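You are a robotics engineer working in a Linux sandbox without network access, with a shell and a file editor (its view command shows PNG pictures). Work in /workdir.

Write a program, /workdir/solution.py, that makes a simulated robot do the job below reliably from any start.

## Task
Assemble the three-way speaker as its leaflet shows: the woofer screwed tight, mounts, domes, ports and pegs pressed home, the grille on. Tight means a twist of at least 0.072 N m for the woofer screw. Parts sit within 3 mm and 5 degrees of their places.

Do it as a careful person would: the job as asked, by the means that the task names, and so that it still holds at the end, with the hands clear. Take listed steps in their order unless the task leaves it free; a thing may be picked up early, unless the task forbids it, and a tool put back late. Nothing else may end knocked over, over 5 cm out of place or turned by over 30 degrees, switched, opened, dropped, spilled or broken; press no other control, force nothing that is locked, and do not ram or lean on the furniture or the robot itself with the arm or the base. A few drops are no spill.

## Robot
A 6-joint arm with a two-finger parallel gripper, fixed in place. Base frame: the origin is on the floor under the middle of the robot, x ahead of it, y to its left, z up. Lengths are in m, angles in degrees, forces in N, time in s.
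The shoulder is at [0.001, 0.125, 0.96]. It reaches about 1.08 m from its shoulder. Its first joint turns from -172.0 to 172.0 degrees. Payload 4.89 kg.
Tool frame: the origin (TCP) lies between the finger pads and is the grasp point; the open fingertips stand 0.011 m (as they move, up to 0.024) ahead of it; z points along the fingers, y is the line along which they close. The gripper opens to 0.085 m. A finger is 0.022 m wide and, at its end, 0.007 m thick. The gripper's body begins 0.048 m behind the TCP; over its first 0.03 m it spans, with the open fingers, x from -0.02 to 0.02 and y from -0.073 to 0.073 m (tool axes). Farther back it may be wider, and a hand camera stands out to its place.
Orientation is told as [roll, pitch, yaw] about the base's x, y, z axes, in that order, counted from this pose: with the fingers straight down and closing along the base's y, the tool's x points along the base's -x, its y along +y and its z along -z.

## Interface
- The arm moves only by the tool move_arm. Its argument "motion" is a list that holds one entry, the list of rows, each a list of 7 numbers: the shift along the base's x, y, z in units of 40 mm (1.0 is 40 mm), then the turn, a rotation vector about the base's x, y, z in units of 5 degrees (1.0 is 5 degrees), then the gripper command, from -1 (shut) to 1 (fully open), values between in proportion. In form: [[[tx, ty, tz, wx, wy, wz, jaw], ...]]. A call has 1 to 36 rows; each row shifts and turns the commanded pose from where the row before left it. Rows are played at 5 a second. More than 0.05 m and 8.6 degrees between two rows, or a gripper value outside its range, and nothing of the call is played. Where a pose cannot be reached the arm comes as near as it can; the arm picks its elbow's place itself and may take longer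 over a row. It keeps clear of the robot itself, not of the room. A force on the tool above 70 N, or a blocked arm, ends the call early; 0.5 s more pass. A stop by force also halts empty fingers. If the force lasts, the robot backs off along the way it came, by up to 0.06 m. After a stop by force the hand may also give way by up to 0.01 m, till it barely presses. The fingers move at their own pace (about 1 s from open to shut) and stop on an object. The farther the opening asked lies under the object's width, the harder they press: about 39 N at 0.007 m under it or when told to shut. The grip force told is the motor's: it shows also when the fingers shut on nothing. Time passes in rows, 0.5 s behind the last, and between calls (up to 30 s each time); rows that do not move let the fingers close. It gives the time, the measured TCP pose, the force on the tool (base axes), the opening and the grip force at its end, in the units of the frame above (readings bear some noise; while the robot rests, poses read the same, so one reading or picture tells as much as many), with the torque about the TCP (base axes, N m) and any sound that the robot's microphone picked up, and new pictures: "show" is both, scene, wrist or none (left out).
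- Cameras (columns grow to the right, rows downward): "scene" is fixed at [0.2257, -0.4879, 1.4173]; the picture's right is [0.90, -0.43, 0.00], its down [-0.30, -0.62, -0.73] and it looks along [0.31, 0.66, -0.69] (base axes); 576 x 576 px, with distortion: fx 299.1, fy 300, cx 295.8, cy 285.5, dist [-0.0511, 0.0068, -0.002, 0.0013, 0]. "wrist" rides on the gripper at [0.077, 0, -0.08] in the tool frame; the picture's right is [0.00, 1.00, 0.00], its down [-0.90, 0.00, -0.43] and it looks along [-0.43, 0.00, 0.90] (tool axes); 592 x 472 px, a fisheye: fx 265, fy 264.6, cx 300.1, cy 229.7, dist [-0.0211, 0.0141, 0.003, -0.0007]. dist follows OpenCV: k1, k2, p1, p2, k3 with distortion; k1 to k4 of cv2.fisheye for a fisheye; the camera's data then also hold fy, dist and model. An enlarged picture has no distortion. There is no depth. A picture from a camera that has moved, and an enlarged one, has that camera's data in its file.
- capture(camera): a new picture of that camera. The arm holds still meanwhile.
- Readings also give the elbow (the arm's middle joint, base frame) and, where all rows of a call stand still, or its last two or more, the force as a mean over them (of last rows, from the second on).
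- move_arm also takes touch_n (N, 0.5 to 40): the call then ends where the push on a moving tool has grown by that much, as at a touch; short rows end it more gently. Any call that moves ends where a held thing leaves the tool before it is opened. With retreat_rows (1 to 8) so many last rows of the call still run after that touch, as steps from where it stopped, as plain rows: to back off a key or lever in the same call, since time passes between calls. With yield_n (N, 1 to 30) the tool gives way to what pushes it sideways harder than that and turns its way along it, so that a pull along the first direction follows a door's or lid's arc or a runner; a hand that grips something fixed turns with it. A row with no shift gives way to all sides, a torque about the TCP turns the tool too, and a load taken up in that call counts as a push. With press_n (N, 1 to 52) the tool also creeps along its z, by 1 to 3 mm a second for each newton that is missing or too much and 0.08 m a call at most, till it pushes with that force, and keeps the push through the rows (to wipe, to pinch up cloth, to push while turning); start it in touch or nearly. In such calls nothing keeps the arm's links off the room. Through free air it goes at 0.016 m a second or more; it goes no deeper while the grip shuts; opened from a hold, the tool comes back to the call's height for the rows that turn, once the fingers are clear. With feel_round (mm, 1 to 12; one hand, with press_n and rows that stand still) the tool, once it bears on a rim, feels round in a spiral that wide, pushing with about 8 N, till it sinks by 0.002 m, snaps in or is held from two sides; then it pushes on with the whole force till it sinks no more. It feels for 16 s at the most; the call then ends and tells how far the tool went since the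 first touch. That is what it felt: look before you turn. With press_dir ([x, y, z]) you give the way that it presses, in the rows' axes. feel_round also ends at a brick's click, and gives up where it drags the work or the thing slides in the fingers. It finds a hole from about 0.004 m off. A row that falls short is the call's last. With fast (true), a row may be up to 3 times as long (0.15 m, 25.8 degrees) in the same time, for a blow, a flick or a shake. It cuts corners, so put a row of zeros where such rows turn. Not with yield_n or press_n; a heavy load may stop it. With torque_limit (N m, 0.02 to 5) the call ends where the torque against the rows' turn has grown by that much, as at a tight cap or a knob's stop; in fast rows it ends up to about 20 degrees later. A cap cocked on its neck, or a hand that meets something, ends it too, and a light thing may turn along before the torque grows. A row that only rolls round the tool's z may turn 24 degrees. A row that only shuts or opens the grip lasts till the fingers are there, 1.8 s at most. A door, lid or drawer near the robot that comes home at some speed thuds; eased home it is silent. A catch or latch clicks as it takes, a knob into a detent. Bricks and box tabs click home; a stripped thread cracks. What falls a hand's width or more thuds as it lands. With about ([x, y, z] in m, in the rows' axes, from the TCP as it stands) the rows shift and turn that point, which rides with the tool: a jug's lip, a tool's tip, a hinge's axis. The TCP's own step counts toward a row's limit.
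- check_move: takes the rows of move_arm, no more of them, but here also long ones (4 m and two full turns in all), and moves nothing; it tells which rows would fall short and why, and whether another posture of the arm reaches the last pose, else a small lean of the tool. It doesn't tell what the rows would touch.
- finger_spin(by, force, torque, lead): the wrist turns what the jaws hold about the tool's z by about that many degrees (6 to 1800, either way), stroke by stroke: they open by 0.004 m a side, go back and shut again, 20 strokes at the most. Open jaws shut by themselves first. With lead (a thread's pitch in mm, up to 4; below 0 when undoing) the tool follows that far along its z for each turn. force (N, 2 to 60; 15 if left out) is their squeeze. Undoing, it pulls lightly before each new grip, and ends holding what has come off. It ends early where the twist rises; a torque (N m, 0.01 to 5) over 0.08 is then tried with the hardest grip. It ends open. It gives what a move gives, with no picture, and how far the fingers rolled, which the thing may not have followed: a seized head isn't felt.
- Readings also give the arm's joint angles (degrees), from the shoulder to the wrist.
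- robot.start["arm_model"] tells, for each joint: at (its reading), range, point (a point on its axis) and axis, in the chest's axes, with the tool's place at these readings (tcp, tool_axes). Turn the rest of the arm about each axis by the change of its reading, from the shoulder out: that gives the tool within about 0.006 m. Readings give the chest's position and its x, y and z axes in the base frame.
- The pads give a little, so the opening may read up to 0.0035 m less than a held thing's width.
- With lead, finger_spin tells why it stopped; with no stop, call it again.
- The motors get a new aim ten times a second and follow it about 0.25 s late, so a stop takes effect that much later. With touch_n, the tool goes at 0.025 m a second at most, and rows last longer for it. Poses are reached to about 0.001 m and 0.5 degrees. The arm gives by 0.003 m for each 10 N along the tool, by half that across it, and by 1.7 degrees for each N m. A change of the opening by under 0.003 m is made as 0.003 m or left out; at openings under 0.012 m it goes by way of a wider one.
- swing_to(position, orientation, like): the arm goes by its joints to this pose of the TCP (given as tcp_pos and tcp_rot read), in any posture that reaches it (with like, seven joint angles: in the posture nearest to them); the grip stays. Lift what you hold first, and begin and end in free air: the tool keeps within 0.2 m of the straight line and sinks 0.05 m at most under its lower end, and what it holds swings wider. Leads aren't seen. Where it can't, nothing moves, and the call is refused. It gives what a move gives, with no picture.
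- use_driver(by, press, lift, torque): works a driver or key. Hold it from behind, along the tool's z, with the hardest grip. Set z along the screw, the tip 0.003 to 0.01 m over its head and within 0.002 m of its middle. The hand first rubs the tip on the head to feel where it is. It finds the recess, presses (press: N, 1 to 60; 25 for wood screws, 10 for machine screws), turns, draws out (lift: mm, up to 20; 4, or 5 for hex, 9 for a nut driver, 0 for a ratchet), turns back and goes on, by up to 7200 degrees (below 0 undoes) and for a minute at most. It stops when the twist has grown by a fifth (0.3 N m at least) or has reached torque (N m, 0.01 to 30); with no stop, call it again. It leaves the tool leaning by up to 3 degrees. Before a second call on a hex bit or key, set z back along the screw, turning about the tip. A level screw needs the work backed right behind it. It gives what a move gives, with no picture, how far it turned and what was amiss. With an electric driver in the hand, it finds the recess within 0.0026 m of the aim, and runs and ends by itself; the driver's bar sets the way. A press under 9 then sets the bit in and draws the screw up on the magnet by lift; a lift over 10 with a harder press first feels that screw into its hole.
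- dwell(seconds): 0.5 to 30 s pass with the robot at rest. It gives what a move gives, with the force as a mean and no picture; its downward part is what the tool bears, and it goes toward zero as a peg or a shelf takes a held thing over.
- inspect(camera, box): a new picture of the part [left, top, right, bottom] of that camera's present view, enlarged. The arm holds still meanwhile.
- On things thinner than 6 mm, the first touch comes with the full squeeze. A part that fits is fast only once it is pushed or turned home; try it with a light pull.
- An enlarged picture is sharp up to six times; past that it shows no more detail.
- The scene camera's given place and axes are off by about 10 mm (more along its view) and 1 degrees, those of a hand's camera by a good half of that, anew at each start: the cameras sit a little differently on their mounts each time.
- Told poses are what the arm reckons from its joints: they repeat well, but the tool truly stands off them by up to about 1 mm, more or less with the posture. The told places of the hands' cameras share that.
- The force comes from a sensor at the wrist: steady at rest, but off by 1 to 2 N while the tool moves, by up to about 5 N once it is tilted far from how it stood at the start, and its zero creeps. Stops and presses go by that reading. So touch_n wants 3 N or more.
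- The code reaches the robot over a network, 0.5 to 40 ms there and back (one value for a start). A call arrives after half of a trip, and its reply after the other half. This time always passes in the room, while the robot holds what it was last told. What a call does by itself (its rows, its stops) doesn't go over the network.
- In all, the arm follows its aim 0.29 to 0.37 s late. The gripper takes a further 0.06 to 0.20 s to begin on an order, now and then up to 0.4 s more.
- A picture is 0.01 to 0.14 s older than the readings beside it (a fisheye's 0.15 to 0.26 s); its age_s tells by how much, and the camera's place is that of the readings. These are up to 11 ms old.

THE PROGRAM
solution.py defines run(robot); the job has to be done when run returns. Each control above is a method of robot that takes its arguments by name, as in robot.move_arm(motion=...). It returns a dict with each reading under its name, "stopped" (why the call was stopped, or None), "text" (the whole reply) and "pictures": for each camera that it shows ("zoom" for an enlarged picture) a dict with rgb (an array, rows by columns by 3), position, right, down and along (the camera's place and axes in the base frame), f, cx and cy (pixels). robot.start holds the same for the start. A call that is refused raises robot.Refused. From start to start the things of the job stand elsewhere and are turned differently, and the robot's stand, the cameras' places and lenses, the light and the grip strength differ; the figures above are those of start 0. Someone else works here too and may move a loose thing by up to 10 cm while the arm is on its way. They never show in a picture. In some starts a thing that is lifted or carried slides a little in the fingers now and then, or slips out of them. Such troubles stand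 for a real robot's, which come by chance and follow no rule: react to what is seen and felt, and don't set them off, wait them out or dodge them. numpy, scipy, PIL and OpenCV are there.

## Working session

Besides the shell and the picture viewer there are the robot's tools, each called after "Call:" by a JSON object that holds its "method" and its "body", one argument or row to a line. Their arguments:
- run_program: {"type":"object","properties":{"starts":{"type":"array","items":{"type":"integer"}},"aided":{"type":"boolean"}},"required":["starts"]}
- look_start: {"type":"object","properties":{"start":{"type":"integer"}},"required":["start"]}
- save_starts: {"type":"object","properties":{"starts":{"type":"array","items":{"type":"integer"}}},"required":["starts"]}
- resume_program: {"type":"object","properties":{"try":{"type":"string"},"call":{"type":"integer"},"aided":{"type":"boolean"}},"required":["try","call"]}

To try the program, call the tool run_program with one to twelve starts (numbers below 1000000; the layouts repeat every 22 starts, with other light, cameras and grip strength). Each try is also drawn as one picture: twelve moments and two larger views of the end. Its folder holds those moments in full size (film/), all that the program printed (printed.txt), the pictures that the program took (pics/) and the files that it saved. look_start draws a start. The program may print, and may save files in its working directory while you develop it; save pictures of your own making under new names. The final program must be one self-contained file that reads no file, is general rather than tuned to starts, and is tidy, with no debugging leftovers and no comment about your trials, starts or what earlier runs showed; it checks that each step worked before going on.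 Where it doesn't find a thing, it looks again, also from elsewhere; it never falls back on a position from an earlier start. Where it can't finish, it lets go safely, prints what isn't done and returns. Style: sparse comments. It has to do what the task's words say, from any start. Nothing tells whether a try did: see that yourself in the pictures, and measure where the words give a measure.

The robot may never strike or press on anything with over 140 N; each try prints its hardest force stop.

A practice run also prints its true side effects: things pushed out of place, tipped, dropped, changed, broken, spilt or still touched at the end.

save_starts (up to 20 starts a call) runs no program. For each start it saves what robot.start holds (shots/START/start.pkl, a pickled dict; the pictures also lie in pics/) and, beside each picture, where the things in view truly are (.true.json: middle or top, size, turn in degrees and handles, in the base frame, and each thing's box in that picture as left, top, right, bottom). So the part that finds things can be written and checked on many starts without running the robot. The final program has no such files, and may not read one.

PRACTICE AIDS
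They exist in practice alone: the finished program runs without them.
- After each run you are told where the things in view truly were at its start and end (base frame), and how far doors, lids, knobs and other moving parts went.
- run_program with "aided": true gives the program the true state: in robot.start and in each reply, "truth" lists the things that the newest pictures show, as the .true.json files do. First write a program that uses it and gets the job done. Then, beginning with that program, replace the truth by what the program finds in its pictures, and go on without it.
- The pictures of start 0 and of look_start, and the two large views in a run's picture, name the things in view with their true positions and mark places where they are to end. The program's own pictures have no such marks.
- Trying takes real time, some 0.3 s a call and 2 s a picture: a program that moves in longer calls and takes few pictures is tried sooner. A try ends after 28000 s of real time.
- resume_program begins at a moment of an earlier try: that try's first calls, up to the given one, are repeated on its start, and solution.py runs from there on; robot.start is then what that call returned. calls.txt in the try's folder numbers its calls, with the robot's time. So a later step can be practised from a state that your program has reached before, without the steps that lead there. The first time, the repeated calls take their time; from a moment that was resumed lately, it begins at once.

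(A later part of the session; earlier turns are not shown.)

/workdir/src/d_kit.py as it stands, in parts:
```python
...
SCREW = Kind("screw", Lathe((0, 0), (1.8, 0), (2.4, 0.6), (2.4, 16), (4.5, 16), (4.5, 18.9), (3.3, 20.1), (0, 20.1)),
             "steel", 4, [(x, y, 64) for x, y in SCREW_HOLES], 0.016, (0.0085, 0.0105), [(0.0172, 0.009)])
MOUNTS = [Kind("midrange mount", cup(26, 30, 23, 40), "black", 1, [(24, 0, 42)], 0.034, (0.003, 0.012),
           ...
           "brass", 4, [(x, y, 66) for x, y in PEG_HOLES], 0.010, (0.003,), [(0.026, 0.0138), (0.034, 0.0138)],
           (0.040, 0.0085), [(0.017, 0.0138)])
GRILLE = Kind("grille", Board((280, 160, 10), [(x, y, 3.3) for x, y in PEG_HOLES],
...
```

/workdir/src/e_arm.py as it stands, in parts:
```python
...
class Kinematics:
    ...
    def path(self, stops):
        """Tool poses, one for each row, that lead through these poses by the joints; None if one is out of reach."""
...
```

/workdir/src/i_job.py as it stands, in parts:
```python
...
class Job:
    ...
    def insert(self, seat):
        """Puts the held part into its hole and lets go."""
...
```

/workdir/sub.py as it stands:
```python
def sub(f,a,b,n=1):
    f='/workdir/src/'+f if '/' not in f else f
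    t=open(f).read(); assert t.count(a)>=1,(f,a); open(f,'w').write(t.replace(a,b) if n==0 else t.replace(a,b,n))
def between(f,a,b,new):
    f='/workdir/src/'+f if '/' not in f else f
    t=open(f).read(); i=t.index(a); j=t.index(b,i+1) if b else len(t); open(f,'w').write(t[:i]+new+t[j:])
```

View /workdir/v/a.png

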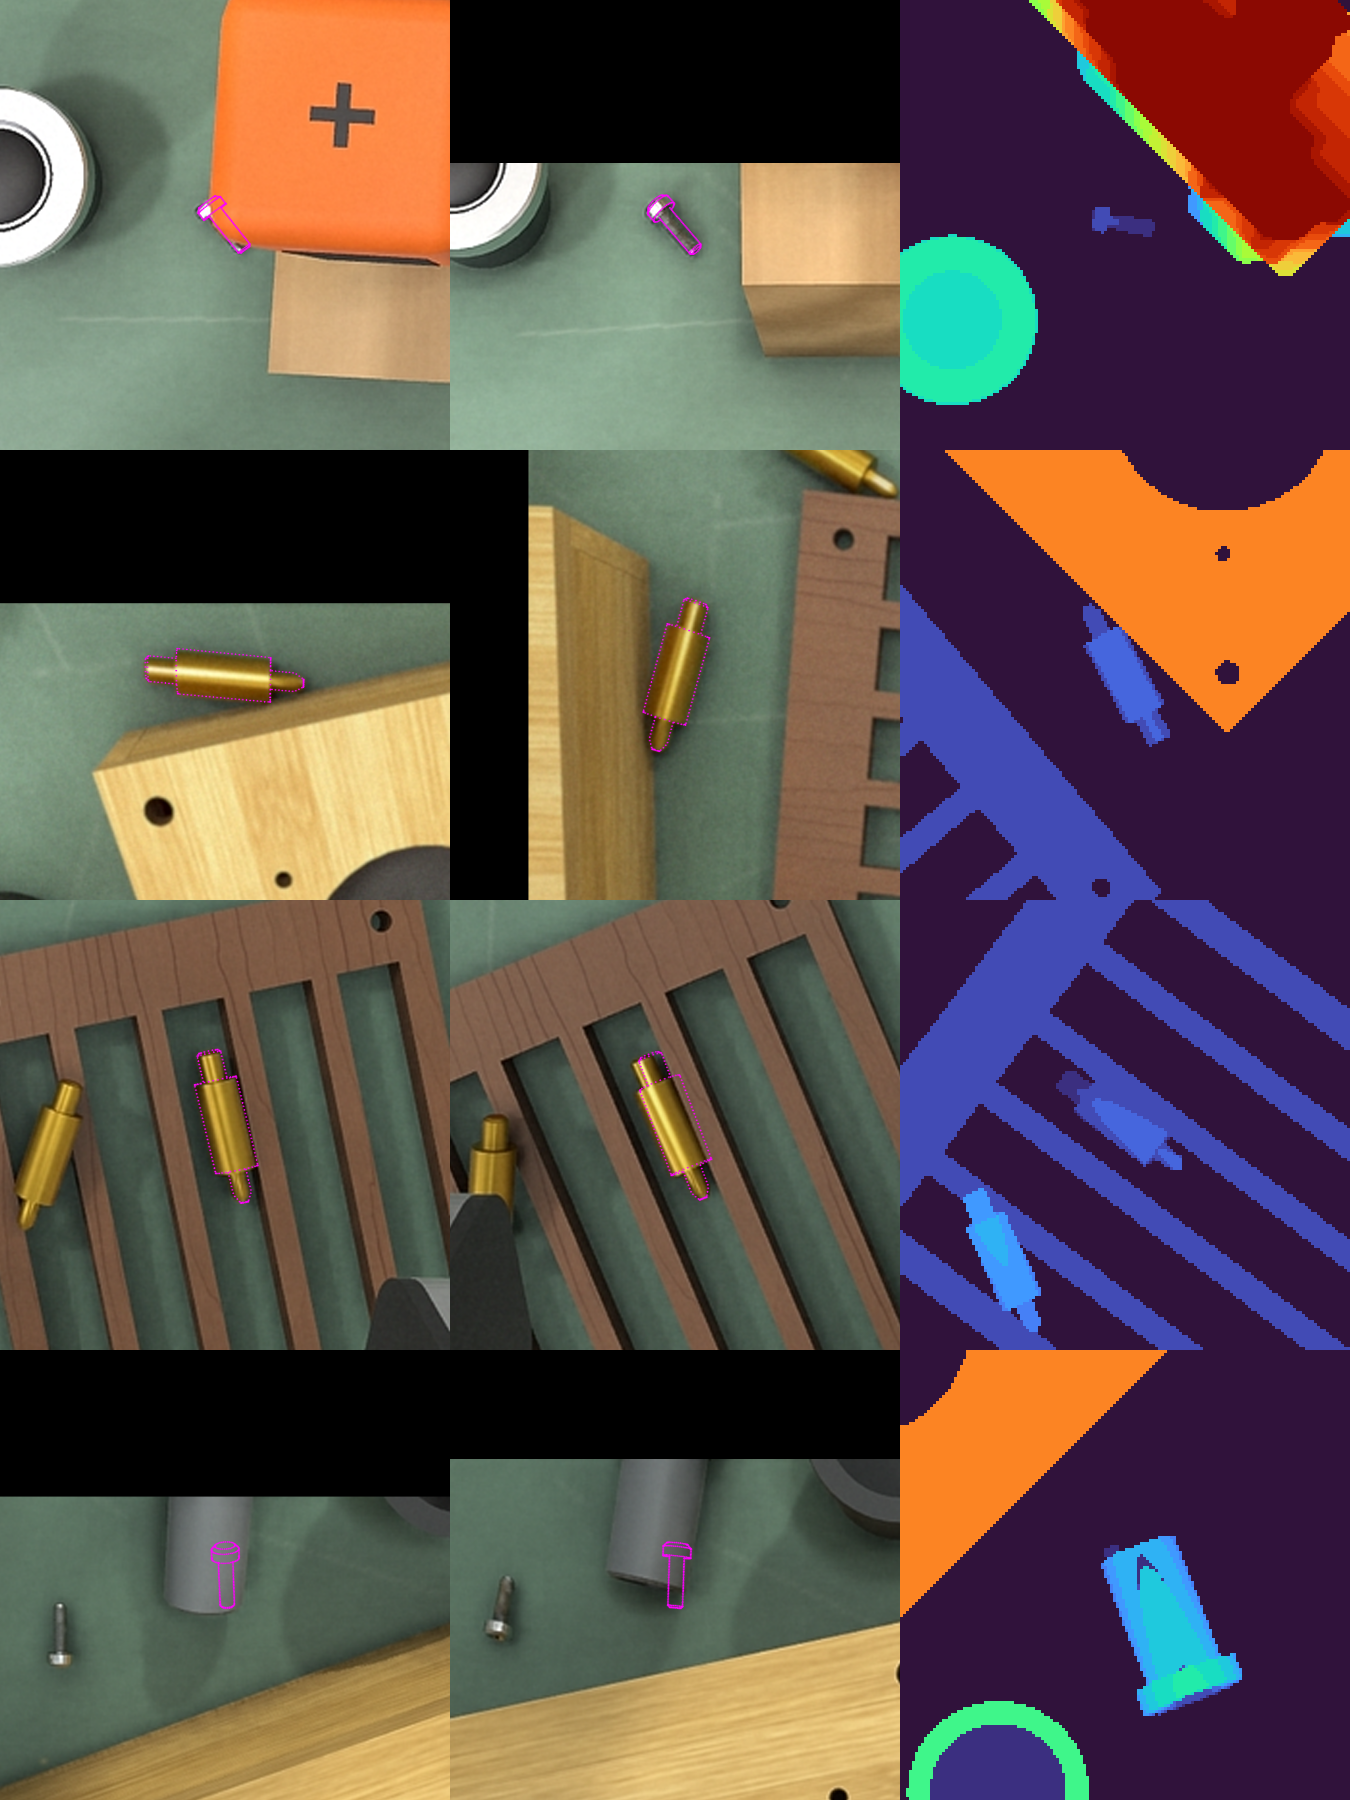

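```bash
cd /workdir && cat t36.py; python3 - <<'EOF'
import sys; sys.path.insert(0,'/workdir')
from sub import *
sub('d_kit.py','(0.040, 0.0085), [(0.017, 0.0138)])','(0.040, 0.0085), [(0.017, 0.0138), (0.004, 0.0078), (0.045, 0.0058)])')
sub('d_kit.py','0.016, (0.0085, 0.0105), [(0.0172, 0.009)])','0.016, (0.0085, 0.0105), [(0.0172, 0.009)], (),\n             [(0.004, 0.0048)])')
EOF
export OMP_NUM_THREADS=1 OPENBLAS_NUM_THREADS=1
(python3 t33.py 1 20 2 11 > o1 2>&1 &) ; timeout 570 python3 t33.py 14 15 16 21 8 > o2 2>&1; sleep 5; cat o1 o2 | cut -c1-220
```

```text
import lib
from lib import *
for c in sys.argv[1:]:
    s,x,y=c.split(','); s=int(s); x=float(x); y=float(y)
    b,kin=load_bench(s); P=Planner(kin,b)
    for t in b.things:
        if t.kind in PARTS:
            if not b.perched(t): t.T[2,3]=b.top+min(t.kind.rests,key=lambda r:abs(r[2,2]-t.T[2,2]))[2,3]
            else: t.T[2,3]+=max(b.top-t.skin[:,2].min(),0)
    t=min(b.things,key=lambda t:norm(t.centre[:2]-(x,y)))
    b.things=[o for o in b.things if o.kind not in PARTS[:PARTS.index(t.kind)]]
    print('==',s,t.kind.name,t.centre,'axis',t.T[:3,2],'top',b.top,[(o.kind.name,round(o.distance(t.skin).min()*1000,1)) for o in b.neighbours(t,.05)],'clutter',b.clearance(t.skin[None],0.,b.things,cap=.2))
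    opts=grasps(t.kind,True); T=pose(axes(t.T[:3,2],-UP),t.T[:3,3]); poses=T@symmetries(t.kind.shape)
    res=[]
    for op in {(g.width,g.opening) for g in opts}:
        gs=[g for g in opts if (g.width,g.opening)==op]
        tools=(poses@np.array([g.G for g in gs])[:,None]).reshape(-1,4,4); gi=np.repeat(np.arange(len(gs)),24)
        j,ok=kin.solve(tools); ok&=kin.solve(shifted(tools,HOVER*way_out(tools)))[1]&(angle_between(tools[:,:3,2],-UP)<STEEPEST)
        ok[ok]=lowest_point(tools[ok],op[0])>b.top-.0003+.0013*(t.kind is not SCREW)
        if not ok.any(): print(op,'none'); continue
        tools,j,gi=tools[ok],j[ok],gi[ok]
        ar=np.concatenate([np.minimum(P.gaps(tools[i:i+1000],j[i:i+1000],op[0],[t])[0],P.gaps(tools[i:i+1000],j[i:i+1000],op[1],[t])[0]) for i in range(0,len(tools),1000)])
        k=ar.argmax(); pts,rad=hand_balls(op[1]); pts=np.vstack([apply(tools[k],pts),kin.balls(j[k])]); rad=np.r_[rad,kin.BALL_RADII]
        per=b.clearance(pts[:,None],rad[:,None],[t]); w=per.argmin()
        who=min([(o.distance(pts[w:w+1])[0]-rad[w],o.kind.name) for o in b.things if o is not t])
        print('  ',op,len(tools),'best gap',round(ar[k]*1000,1),'lean',round(angle_between(tools[k,:3,2],-UP)/DEGREE),'cost',gs[gi[k]].cost,'ball',apply(inverse(tools[k]),pts[w])*1000//1,rad[w],who[1] if who[0]<per[w]+1e-5 else 'clutter', 'h',round((pts[w,2]-b.top)*1000))
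== 1: rows 870 cpu 22
   FAIL screw picks 0 at [0.978 0.187 0.724]
== 20: rows 1034 cpu 39
   screw RELAY cost 4.32/8.19 grasp 2.20 w 21/32 lean 52>22 r 0.87>0.69 z 722.5
   screw  cost 2.77/5.56 grasp 1.10 w 9/20 lean 45>38 r 0.69>0.65 z 794.2
   peg RELAY cost 4.90/4.69 grasp 2.15 w 6/11 lean 17>0 r 0.88>0.55 z 727.1
== 2: rows 997 cpu 33
   peg RELAY cost 4.51/4.52 grasp 1.85 w 51/62 lean 30>0 r 0.59>0.76 z 725.9
   peg RELAY cost 3.39/4.08 grasp 1.55 w 51/62 lean 0>0 r 0.41>0.55 z 725.9
== 11: rows 907 cpu 26
   screw  cost 2.46/5.14 grasp 1.10 w 9/20 lean 45>38 r 0.77>0.74 z 793.2
== 14: rows 890 cpu 29
   FAIL peg picks 0 at [0.607 0.396 0.726]
== 15: rows 966 cpu 27
   peg RELAY cost 3.27/3.90 grasp 1.50 w 51/62 lean 30>0 r 0.75>0.54 z 726.4
== 16: rows 1029 cpu 35
   screw RELAY cost 2.98/4.57 grasp 1.50 w 9/14 lean 30>30 r 0.61>0.66 z 722.9
   peg RELAY cost 3.61/4.13 grasp 1.85 w 51/62 lean 30>0 r 0.84>0.72 z 727.5
== 21: rows 978 cpu 35
   screw RELAY cost 2.97/6.17 grasp 1.85 w 21/32 lean 52>23 r 0.87>0.83 z 723.1
== 8: rows 908 cpu 34
   screw RELAY cost 2.86/4.71 grasp 1.85 w 21/32 lean 37>8 r 1.02>0.54 z 723.3
```

```bash
cd /workdir; ls; wc -l src/*; cat build.py; ls runs | tail -5
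```

```text
E1.pkl
__pycache__
build.py
collect.py
data
dbg.py
dev.py
held.pkl
lib.py
mont.py
o1
o2
old
pics
resume.py
runs
shots
show.py
show_truth.py
solution.py
src
start0
sub.py
t1.py
t10.py
t11.py
t12.py
t13.py
t14.py
t15.py
t16.py
t17.py
t18.py
t19.py
t2.py
t20.py
t21.py
t22.py
t23.py
t24.py
t25.py
t26.py
t27.py
t28.py
t29.py
t3.py
t30.py
t31.py
t32.py
t33.py
t34.py
t35.py
t36.py
t37.py
t38.py
t39.py
t4.py
t40.py
t41.py
t42.py
t43.py
t44.py
t5.py
t6.py
t7.py
t8.py
t9.py
v
x1.py
      0 src/__pycache__
    131 src/a_base.py
    176 src/b_shapes.py
    233 src/c_vision.py
    101 src/d_kit.py
    115 src/e_arm.py
    297 src/f_bench.py
    280 src/g_plan.py
    141 src/h_drive.py
    499 src/i_job.py
   1973 total
import glob,sys,re
text=''.join(open(f).read() for f in sorted(glob.glob('/workdir/src/[a-w]_*.py')))
if 'final' in sys.argv:
    text=''.join(l for l in text.splitlines(True) if not l.lstrip().startswith('DEBUG'))
    assert 'DEBUG' not in text
else:
    text=text.replace("\nUP = ","\nimport sys; sys.path.insert(0,'/workdir'); from dbg import DEBUG\nUP = ",1)
    for a in sys.argv[1:]: text+=open(a).read()
open('/workdir/solution.py','w').write(text); compile(text,'solution.py','exec')
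025_start34
026_start28
026_start34
028_start34
029_start34wc: src/__pycache__: Is a directory
```

```bash
cd /workdir; cat src/i_job.py
```

```text
# ---------------------------------------------------------------- looking over the bench

class Survey:
    """The first look round, from above everything that can stand on the bench."""
    HEADROOM = 0.285
    # The camera's place (outward, leftward, above the cabinet) and the side of the hand that it is turned to.
    STATIONS = [(-0.06, 0, 0.34, -40), (-0.08, -0.17, 0.32, -100), (-0.1, 0, 0.42, 180), (-0.22, 0, 0.32, 180),
                (-0.08, 0.17, 0.32, 100), (-0.06, 0, 0.34, 40)]

    def __init__(self, arm):
        self.arm, self.base = arm, arm.kinematics.base
        self.ceiling, self.wides, self.zooms = max(arm.T[2, 3], 1.05), [], []

    def visit(self, target, offset, side):
        arm, inward = self.arm, unit(level(self.base - target))
        for back in np.arange(0, 0.4, 0.02):
            eye = target + offset + back * inward
            tool = pose(axes(target - eye, heading(side - math.pi / 2)), eye) @ inverse(CAMERA_MOUNT)
            start, tool = (shifted(T, UP * max(self.ceiling - lowest_point(T, MAX_OPENING), 0)) for T in (arm.T, tool))
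            path = arm.kinematics.path([arm.T, start, tool]) if arm.kinematics.solve(tool)[1] else None
            if path is not None:
                arm.glide(path)
                return True
        return False

    def record(self, target, offset, side):
        if self.visit(target, offset, side):
            self.wides.append(self.arm.wide())
            self.zooms.append(self.arm.zoom(target, 0.175))

    def find_cabinet(self):
        T, ahead = find_cabinet([self.arm.fisheye]), azimuth(self.arm.T[:3, 3] - self.base)
        for bearing in ahead + vec(0, 30, -30, 60, -60, 90, -90, 15, -15) * DEGREE:
            way = heading(bearing)
            if T is None and self.visit(self.base + 0.8 * way - 0.2 * UP, 0.5 * UP - 0.28 * way, bearing + math.pi):
                view = self.arm.wide()
                self.arm.lens.tint = mat_tint([{"rgb": view.rgb}])
                T = find_cabinet([view])
        if T is None:
            raise Trouble("the cabinet was not found")
        return T

    def run(self):
        T = self.find_cabinet()
        self.ceiling = T[2, 3] + self.HEADROOM
        top = apply(T, UP * CABINET.shape.height)
        ahead = azimuth(top - self.base)
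        for out, left, up, side in self.STATIONS:
            self.record(top, turn(UP * ahead) @ vec(out, left, up), ahead + side * DEGREE)
        self.arm.lens.tint = mat_tint([{"rgb": view.rgb} for view in self.wides])
        T = calibrate(self.zooms + self.wides, CABINET.shape, T, 0.012)
        bench = Bench(Thing(CABINET, T), self.base, self.wides)
        for tile in bench.tiles():
            way, far = unit(level(tile - self.base)), norm(level(tile - self.base)) > 0.8
            self.record(tile, UP * 0.43 if far else UP * 0.41 - 0.06 * way, azimuth(way) + (35 if far else 180) * DEGREE)
        views = self.zooms + self.wides
        bench = Bench(Thing(CABINET, calibrate(views, CABINET.shape, T, 0.003)), self.base, self.wides)
        bench.detect([GRILLE, *BLOCKS], views)
        bench.detect(PARTS, views)
        bench.carve(views)
        return bench, views


# ---------------------------------------------------------------- the job

class Job:
    ATTEMPTS = 6

    def __init__(self, robot):
        self.arm = Arm(robot)
        self.bench = self.planner = None
        self.held = self.grasp = self.G = None
        self.last_seen = []

    # Getting about and looking

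    def cargo(self):
        """The things to leave out of clearance checks, and the points of what is held in the tool's frame."""
        if not self.held:
            return (), None
        skin = self.held.kind.shape.skin
        return [self.held], apply(inverse(self.G), skin[::len(skin) // 300 + 1])

    def travel(self, B, opening=None):
        arm = self.arm
        opening = arm.opening if opening is None else opening
        arm.grip(min(opening, arm.opening))
        upright = self.G[2, :3] if self.held and self.held.kind.shape.symmetry else None
        arm.glide(self.planner.route(arm.T, B, round(arm.width, 3), *self.cargo(), upright))
        arm.grip(opening)

    def face(self, target, distance, opening=None, unlike=None):
        """Brings the camera to where it has a clear view of the target."""
        width = round(self.arm.width, 3) if opening is None else opening
        self.travel(self.planner.viewpoint(target, distance, self.arm.T, width, *self.cargo(), unlike), opening)

    def survey(self):
        self.bench, views = Survey(self.arm).run()
        self.planner = Planner(self.arm.kinematics, self.bench)
        DEBUG("survey", [(t.kind.name, t.centre) for t in self.bench.things], self.arm.lens.correction[:3, 3])
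        self.gauge_height(views)

    def gauge_height(self, views):
        """Touches the cabinet's top, and brings the camera into agreement with the fingertips."""
        arm, bench, opening = self.arm, self.bench, 0.02
        spots = apply(bench.cabinet.T, [(0.015, y, CABINET.shape.height) for y in (0.056, -0.056)])
        tool = self.planner.bearing(spun(SPINS, spots[:, None]).reshape(-1, 4, 4), opening, arm.T)
        self.travel(shifted(tool, UP * 0.05), opening)
        views = [*views, arm.wide(), arm.zoom(bench.cabinet.centre + UP * 0.038, 0.13)]
        left = arm.lower(shifted(tool, -UP * 0.005), 4, gently=0.01)
        height = lowest_point(arm.T, opening) - CABINET.shape.height
        arm.shift(UP * 0.05)
        if left and abs(height - bench.top) < 0.005:
            T = calibrate(views, CABINET.shape, bench.cabinet.T, 0.003, height)
            DEBUG("height", height - bench.top, arm.lens.correction[:3, 3], rotvec_of(arm.lens.correction[:3, :3]), arm.lens.gain)
            for thing in bench.things:
                thing.T, thing.views = shifted(thing.T, UP * (height - bench.top)), []
            bench.cabinet.T, bench.top = T, height

    def search(self, kind):
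        """Looks for a part where it was last seen, then over the whole bench."""
        bench = self.bench
        for target in self.last_seen[::-1] + sorted(bench.tiles(), key=lambda tile: norm(tile - bench.cabinet.centre)):
            target = level(target) + UP * (bench.board_under(target[None])[0] + 0.01)
            for distance in (0.3, 0.4):
                try:
                    self.face(target, distance + 0.1 * (kind is GRILLE), MAX_OPENING)
                    break
                except Trouble:
                    continue
            views = [self.arm.zoom(target, 0.15), self.arm.wide()]
            for rest in range(len(kind.rests)):
                bench.detect([kind], views, rest)
                if bench.loose(kind):
                    bench.unclutter(bench.loose(kind))
                    return
        bench.refuted.clear()
        raise Trouble(f"no loose {kind.name} was found")

    def forget(self, thing):
        self.bench.things.remove(thing)
        self.last_seen = [*self.last_seen[-1:], thing.centre]

    def examine(self, thing, earlier=()):
        """Corrects the pose of a loose thing from where the camera is."""
        radius = thing.kind.shape.radius
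        views = [self.arm.wide() if thing.kind is GRILLE else self.arm.zoom(thing.centre, 1.5 * radius + 0.012), *earlier]
        T, quality = self.bench.refit(thing, views, 0.002, min(0.08, 0.004 / radius), afresh=True)
        DEBUG.fit("examine", thing, T, quality, views)
        if quality < (0.24 if thing.kind is SCREW else 0.42):
            self.bench.refuted.append((thing.kind, thing.centre))
            self.forget(thing)
            raise Trouble(f"the {thing.kind.name} is not where it was")
        thing.T = T

    def register(self, views):
        """Corrects the cabinet's pose from close pictures of it and of the woofer in it."""
        bench, before = self.bench, self.bench.cabinet.T
        woofers = [woofer for woofer in bench.seated(WOOFER) if bench.seated(SCREW) or self.held]
        group = Group([(thing.kind.shape, inverse(before) @ thing.T) for thing in [bench.cabinet, *woofers]])
        covers = [thing for thing in bench.things if thing.seat is not None or thing is self.held]
        for slide in (0.001, 0.004):
            T, quality = fit(group, before, views, on_plane(slide, 5 * slide, 0.0007), covers)
            DEBUG.fit("register", bench.cabinet, T, quality, views, shape=group)
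            if quality > 0.55:
                bench.move_cabinet(T)
                return
        self.refind_cabinet()
        raise Trouble("the cabinet was not where it had been")

    def refind_cabinet(self):
        bench = self.bench
        self.arm.shift(UP * 0.04)
        self.face(bench.cabinet.centre + UP * 0.04, 0.34)
        view, before, fits = self.arm.wide(), bench.cabinet.T, []
        seen = sorted(sightings(CABINET, 0, view, lambda spots: np.full(spots.shape[:-1], bench.top)), key=second)
        for T in [before] + [T @ spun(half_turn) for T, _ in seen[-3:] for half_turn in (0, math.pi)]:
            bench.move_cabinet(T)
            covers = [thing for thing in bench.things if thing.seat is not None or thing is self.held]
            fits.append(fit(CABINET.shape, T, [view], on_plane(0.008, 0.05, 0.001), covers))
        T, quality = max(fits, key=second)
        bench.move_cabinet(T if quality > 0.5 else before)

    def regauge(self, views):
        """Finds how the held thing sits in the fingers."""
        thing, tool = self.held, self.arm.T
        shape, closing = thing.kind.shape, tool[:3, 1]
        thing.T = tool @ inverse(self.G)
        ray, grip = unit(thing.centre - views[0].eye), apply(thing.T, UP * thing.kind.grips[0][0])
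        across = unit(np.cross(closing, ray))
        for slide, swing in ((0.001, 0.04), (0.004, 0.22)):
            depth = slide * (0.15 if shape.width < 0.02 else 1)
            twists = freedoms([across * slide, ray * depth, closing * 0.0004], [closing * swing, across * 0.02, ray * 0.02])
            T, quality = fit(shape, thing.T, views, twists, self.bench.neighbours(thing), grip)
            DEBUG.fit("regauge", thing, T, quality, views)
            if quality > (0.3 if thing.kind is SCREW else 0.45):
                thing.T, self.G = T, inverse(T) @ tool
                return
        self.park()
        raise Trouble(f"the {thing.kind.name} was not made out in the fingers")

    def study(self, kind, seat):
        """Close pictures of a seat, which correct the poses of the cabinet and of what is held."""
        mouth = apply(self.bench.cabinet.T, seat + UP * kind.travel)
        views = [self.arm.wide() if kind is GRILLE else self.arm.zoom(mouth + UP * 0.01, 0.1)]
        if kind.shape.width < 0.02:
            views.insert(0, self.arm.zoom(mouth + UP * (0.008 + kind.shape.height / 3), 0.025 + kind.shape.height / 2))
        if self.held:
            self.regauge(views)
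        self.register(views)
        return views

    def sight(self, thing):
        """Looks at a part in its hole; gives how far it stands above its seat, or None if it is not there."""
        kind, bench = thing.kind, self.bench
        views = self.study(kind, thing.seat)
        twists = on_plane(0.0006, 0.01, 0.003, np.eye(3)[:2] * min(0.03, 0.001 / kind.shape.radius))
        T, quality = thing.T, 0.0
        for rise in (0, 0.003, -0.003, 0.006):
            if quality < 0.68:
                again = fit(kind.shape, shifted(thing.T, UP * rise), views, twists, bench.neighbours(thing))
                T, quality = max((T, quality), again, key=second)
        offset = apply(inverse(bench.cabinet.T), T[:3, 3]) - thing.seat
        DEBUG.fit("sight", thing, T, quality, views, offset * 1000)
        if quality < (0.3 if kind is SCREW else 0.42) or norm(offset[:2]) > 0.0025 or offset[2] > kind.travel - 0.001:
            return None
        thing.T = T
        return offset[2]

    def confirm(self, thing):
        rise = self.sight(thing)
        if rise is None:
            self.face(thing.centre + UP * thing.kind.shape.height / 2, 0.12 + thing.kind.shape.radius, unlike=self.eye)
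            rise = self.sight(thing)
        if rise is None:
            self.forget(thing)
            raise Trouble(f"the {thing.kind.name} is not in its place")
        return rise

    @property
    def eye(self):
        return (self.arm.T @ CAMERA_MOUNT)[:3, 3]

    # Taking and putting down

    def pick(self, thing, seat, patience):
        """Takes a thing for this seat; gives the pose in which to put it down on the way, if any."""
        arm, earlier = self.arm, []
        if self.bench.perched(thing):
            self.face(thing.centre, 0.2, unlike=thing.centre + UP)
            earlier = [arm.zoom(thing.centre, 0.05)]
            self.examine(thing)
        for _ in range(3):
            plan, direct = self.planner.course(thing, seat, arm.T, patience)
            if not plan:
                raise Trouble(f"the {thing.kind.name} cannot be taken where it is")
            DEBUG("plan", thing.kind.name, "direct", direct, DEBUG.plan(plan))
            (grasp, _, thing.T), before = plan[0], plan[0][2]
            self.travel(shifted(before @ grasp.G, HOVER * way_out(before @ grasp.G)), grasp.opening)
            self.examine(thing, earlier)
            shift, angle = gap(before, thing.T)
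            if shift < 0.004 and angle < 0.12:
                break
        else:
            raise Trouble(f"the {thing.kind.name} does not lie still")
        tool = thing.T @ grasp.G
        way, air = way_out(tool), lowest_point(tool, grasp.opening) - self.bench.top
        to_bench = thing.kind is SCREW and air < 0.001
        left = arm.lower(shifted(tool, -UP * 0.0015 * to_bench), 4, way)
        if left > 0.0035:
            arm.shift(way * 0.03)
            raise Trouble(f"the fingers met something over the {thing.kind.name}")
        miss = tool[:3, :3].T @ (arm.T[:3, 3] - tool[:3, 3] if not (to_bench and left) else
                                 level(arm.T[:3, 3] - tool[:3, 3]) - UP * air)
        arm.grip(0.0)
        DEBUG("grip", thing.kind.name, "width", arm.width, "miss", miss * 1000, "left", left * 1000, "air", air * 1000)
        if abs(arm.width - grasp.width) > 0.0036:
            arm.grip(grasp.opening)
            arm.shift(way * HOVER)
            raise Trouble(f"the {thing.kind.name} was not gripped")
        self.held, self.grasp, self.G = thing, grasp, grasp.G @ pose(position=miss * (1, 0, 1))
        arm.shift(way * HOVER)
        return None if direct else plan[2]

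    def release(self, rise):
        arm, thing = self.arm, self.held
        thing.T, self.held = arm.T @ inverse(self.G), None
        arm.grip(self.grasp.opening)
        arm.shift(way_out(arm.T) * rise)

    def put_down(self, T):
        thing, tool = self.held, T @ self.G
        self.travel(shifted(tool, way_out(tool) * 0.03))
        self.arm.lower(shifted(tool, -UP * 0.002), 4, way_out(tool))
        self.release(0.05)
        thing.T = T

    def park(self):
        thing = self.held
        plan = self.planner.relay(thing, [(Grasp(self.G, self.grasp.width, self.grasp.opening, 0), 0, thing.T)])
        plan = plan or self.planner.relay(thing, [(self.grasp, 0, thing.T)])
        if not plan:
            raise Trouble(f"there is no place to put the {thing.kind.name} down")
        self.put_down(plan[2])

    def fetch(self, kind, seat):
        """Takes a part so that it can be put into its seat, by way of a better place where need be."""
        if not self.bench.loose(kind):
            self.search(kind)
        thing = self.choose(kind, seat)
        for patience in (0.6, 2.0, 9.0):
            target = self.pick(thing, seat, patience)
            if target is None:
                return
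            self.put_down(target)
        raise Trouble(f"the {kind.name} cannot be brought to its place")

    def choose(self, kind, seat):
        """The loose part that is easiest to bring to this seat; those that may roll go first."""
        def rank(thing):
            plan = self.planner.direct(thing, seat, self.arm.T)
            cost = plan[1] if plan else 20 if self.planner.picks(thing, self.arm.T) else 40
            return cost - 200 * (thing.centre[2] - self.bench.top)

        loose = self.bench.loose(kind)
        return min(loose, key=rank) if len(loose) > 1 else loose[0]

    # Fitting

    def insert(self, seat):
        """Puts the held part into its hole and lets go."""
        arm, bench, thing = self.arm, self.bench, self.held
        kind = thing.kind
        plan = self.planner.transfer(thing, [(self.grasp, 0, thing.T)], *self.planner.seatings(kind, seat))
        if not plan:
            self.park()
            raise Trouble(f"the {kind.name} has to be taken anew")
        goal = inverse(bench.cabinet.T) @ plan[2]
        mouth = seat[2] + kind.travel - goal[2, 3]
        if kind is SCREW:
            holes = apply(inverse(bench.cabinet.T) @ bench.seated(WOOFER)[0].T, Woofer.HOLES)
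            goal = shifted(goal, 0.6 * level(min(holes - seat, key=norm)))

        def tool(rise):
            return shifted(bench.cabinet.T @ goal, UP * rise) @ self.G

        self.travel(tool(mouth + 0.018))
        for attempt in range(5):
            self.study(kind, seat)
            shift, angle = gap(self.G, self.grasp.G)
            if angle > 0.15 or shift > 0.006:
                self.grasp = Grasp(self.G, self.grasp.width, self.grasp.opening, 0)
                raise Trouble(f"the {kind.name} slid in the fingers")
            if attempt == 0:
                arm.glide(straight(arm.aim, tool(mouth + 0.004)))
                self.study(kind, seat)
            if kind is WOOFER and arm.lower(tool(0.003), 6) == 0:
                self.study(kind, seat)
            left = arm.lower(tool(-0.001 * (kind.release == (0.0,))), 6, gently=mouth + 0.002 if mouth < 0.012 else 0.006)
            DEBUG("insert", kind.name, "left", left * 1000, "of", mouth * 1000, "off", (arm.T - tool(0))[:3, 3] * 1000, arm.reply["ft_force"])
            if mouth - left > (0.0055 if kind is SCREW else 0.003):
                self.release(0.025 + kind.shape.height / 3)
                thing.seat = seat
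                return thing
            self.learn_from_rim(kind, seat)
            arm.shift(UP * (mouth - left + 0.004))
        self.park()
        raise Trouble(f"the {kind.name} does not go into its hole")

    def learn_from_rim(self, kind, seat):
        """A small part that stands on the rim of its hole has its tip at the rim's height."""
        ray = unit(self.held.centre - self.study(kind, seat)[0].eye)
        error = self.held.T[2, 3] - apply(self.bench.cabinet.T, seat + UP * kind.travel)[2]
        DEBUG("rim", error * 1000, (apply(inverse(self.bench.cabinet.T), self.held.T[:3, 3]) - seat) * 1000)
        if kind.shape.width < 0.02 and abs(error) < 0.002:
            self.G = inverse(shifted(self.held.T, -ray * (error + 0.0003) / min(ray[2], -0.4))) @ self.arm.T

    def press(self, thing):
        arm, bench, kind = self.arm, self.bench, thing.kind
        height, opening = kind.straddle
        frames = bench.cabinet.T @ pose(position=thing.seat + UP * height) @ symmetries(kind.shape)
        rise = max(apply(inverse(bench.cabinet.T), thing.T[:3, 3])[2] - thing.seat[2], 0)
        goal = inverse(bench.cabinet.T) @ self.planner.bearing(frames, opening, arm.T, [thing])
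        hover = rise + kind.shape.height - height + 0.012
        for force in (36, 48):
            self.travel(shifted(bench.cabinet.T @ goal, UP * hover), opening)
            self.study(kind, thing.seat)
            arm.lower(shifted(bench.cabinet.T @ goal, UP * rise), 6, gently=0.003)
            snapped = arm.push(force if kind is not GRILLE else 15)
            arm.glide(straight(arm.aim, shifted(bench.cabinet.T @ goal, UP * (hover + 0.012))))
            thing.T = shifted(thing.T, -UP * rise)
            rise = 0.0 if snapped else self.confirm(thing)
            if rise < 0.0007:
                return
        raise Trouble(f"the {kind.name} does not go home")

    def tighten(self, screw):
        arm, bench, opening = self.arm, self.bench, Ratchet.OPENING
        foot = apply(bench.cabinet.T, screw.seat + UP * SCREW.travel)
        start, sweep = self.planner.stroke(screw, foot, opening)
        self.travel(shifted(start, UP * 0.025), opening)
        self.confirm(screw)
        DEBUG("tighten: sweep", sweep / DEGREE, "lean", angle_between(start[:3, 2], -UP) / DEGREE)
        moved = apply(bench.cabinet.T, screw.seat + UP * SCREW.travel) - foot
        start, foot = shifted(start, moved), foot + moved
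        self.travel(shifted(start, UP * 0.025), opening)
        tight = 0 < arm.lower(shifted(start, -UP * 0.003), 4) < 0.005
        DEBUG("floor", (arm.T - start)[:3, 3] * 1000, arm.reply["ft_force"])
        tight = tight and Ratchet(arm, shifted(start, UP * (arm.T - start)[2, 3]), foot).tighten(sweep)
        arm.grip(opening)
        arm.shift(UP * 0.025)
        screw.T = bench.cabinet.T @ pose(position=screw.seat + UP * (0 if tight else 0.002))
        if self.confirm(screw) > 0.001 or not tight:
            raise Trouble("the screw is not tight")

    def align_woofer(self, woofer):
        """Makes sure that the screws can pass through the woofer's frame into their holes."""
        holes = apply(inverse(self.bench.cabinet.T) @ woofer.T, Woofer.HOLES)[:, :2]
        worst = max(norm(holes - vec(*hole) / 1000).min() for hole in SCREW_HOLES)
        DEBUG("woofer holes", worst * 1000)
        if worst > 0.0009:
            woofer.seat = None
            raise Trouble("the woofer's holes are not over the cabinet's")

    # The steps

    def recover(self):
        arm = self.arm
        if self.held and abs(arm.width - self.grasp.width) > 0.004:
            self.held.T = arm.T @ inverse(self.G)
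            self.forget(self.held)
            self.held = None
            arm.grip(self.grasp.opening)

    def persist(self, step, *arguments):
        for attempt in range(self.ATTEMPTS):
            try:
                return step(*arguments)
            except Trouble as trouble:
                print(f"{trouble}; trying again" if attempt + 1 < self.ATTEMPTS else trouble)
                self.recover()
        raise Trouble("giving up")

    def place(self, kind, seat):
        """Sees to it that a part stands in this seat's hole; gives that part."""
        thing = next((thing for thing in self.bench.seated(kind) if thing.seat is seat), None)
        if not thing:
            if not self.held:
                self.fetch(kind, seat)
            thing = self.insert(seat)
            thing.T = self.bench.cabinet.T @ pose(position=seat + UP * (0.0045 if kind is SCREW else 0.002)) @ pose(
                axes(UP, self.bench.cabinet.T[:3, :3].T @ thing.T[:3, 0]))
            self.confirm(thing)
            if kind is WOOFER:
                self.align_woofer(thing)
        return thing

    def steps(self):
        """(what it achieves, action, kind, seat) in the leaflet's order."""
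        def screw_down(kind, seat):
            self.tighten(self.place(kind, seat))

        def press_home(kind, seat):
            self.press(self.place(kind, seat))

        stages = [("seated", self.place, WOOFER), ("set in", self.place, SCREW), ("tight", screw_down, SCREW)]
        stages += [("home", press_home, kind) for kind in (*MOUNTS, *DOMES, PORT, PEG, GRILLE)]
        seats = {kind: list(np.array(kind.seats) / 1000) for kind in PARTS}
        return [(f"{kind.name}{f' {k + 1}' if kind.count > 1 else ''} {state}", action, kind, seat)
                for state, action, kind in stages for k, seat in enumerate(seats[kind])]

    def withdraw(self):
        if self.held:
            self.park()
        if self.planner:
            self.face(self.bench.cabinet.centre, 0.4)

    def work(self, steps):
        try:
            if not self.bench:
                self.persist(self.survey)
            while steps:
                DEBUG("=====", steps[0][0])
                self.persist(*steps[0][1:])
                steps.pop(0)
                DEBUG.checkpoint(self, steps)
            print("The speaker is assembled.")
        except (Trouble, self.arm.robot.Refused):
            print("Not done:", ", ".join(step[0] for step in steps))
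        with suppress(Trouble, self.arm.robot.Refused):
            self.withdraw()


def run(robot):
    job = Job(robot)
    DEBUG.begin(job)
    job.work(job.steps())
```

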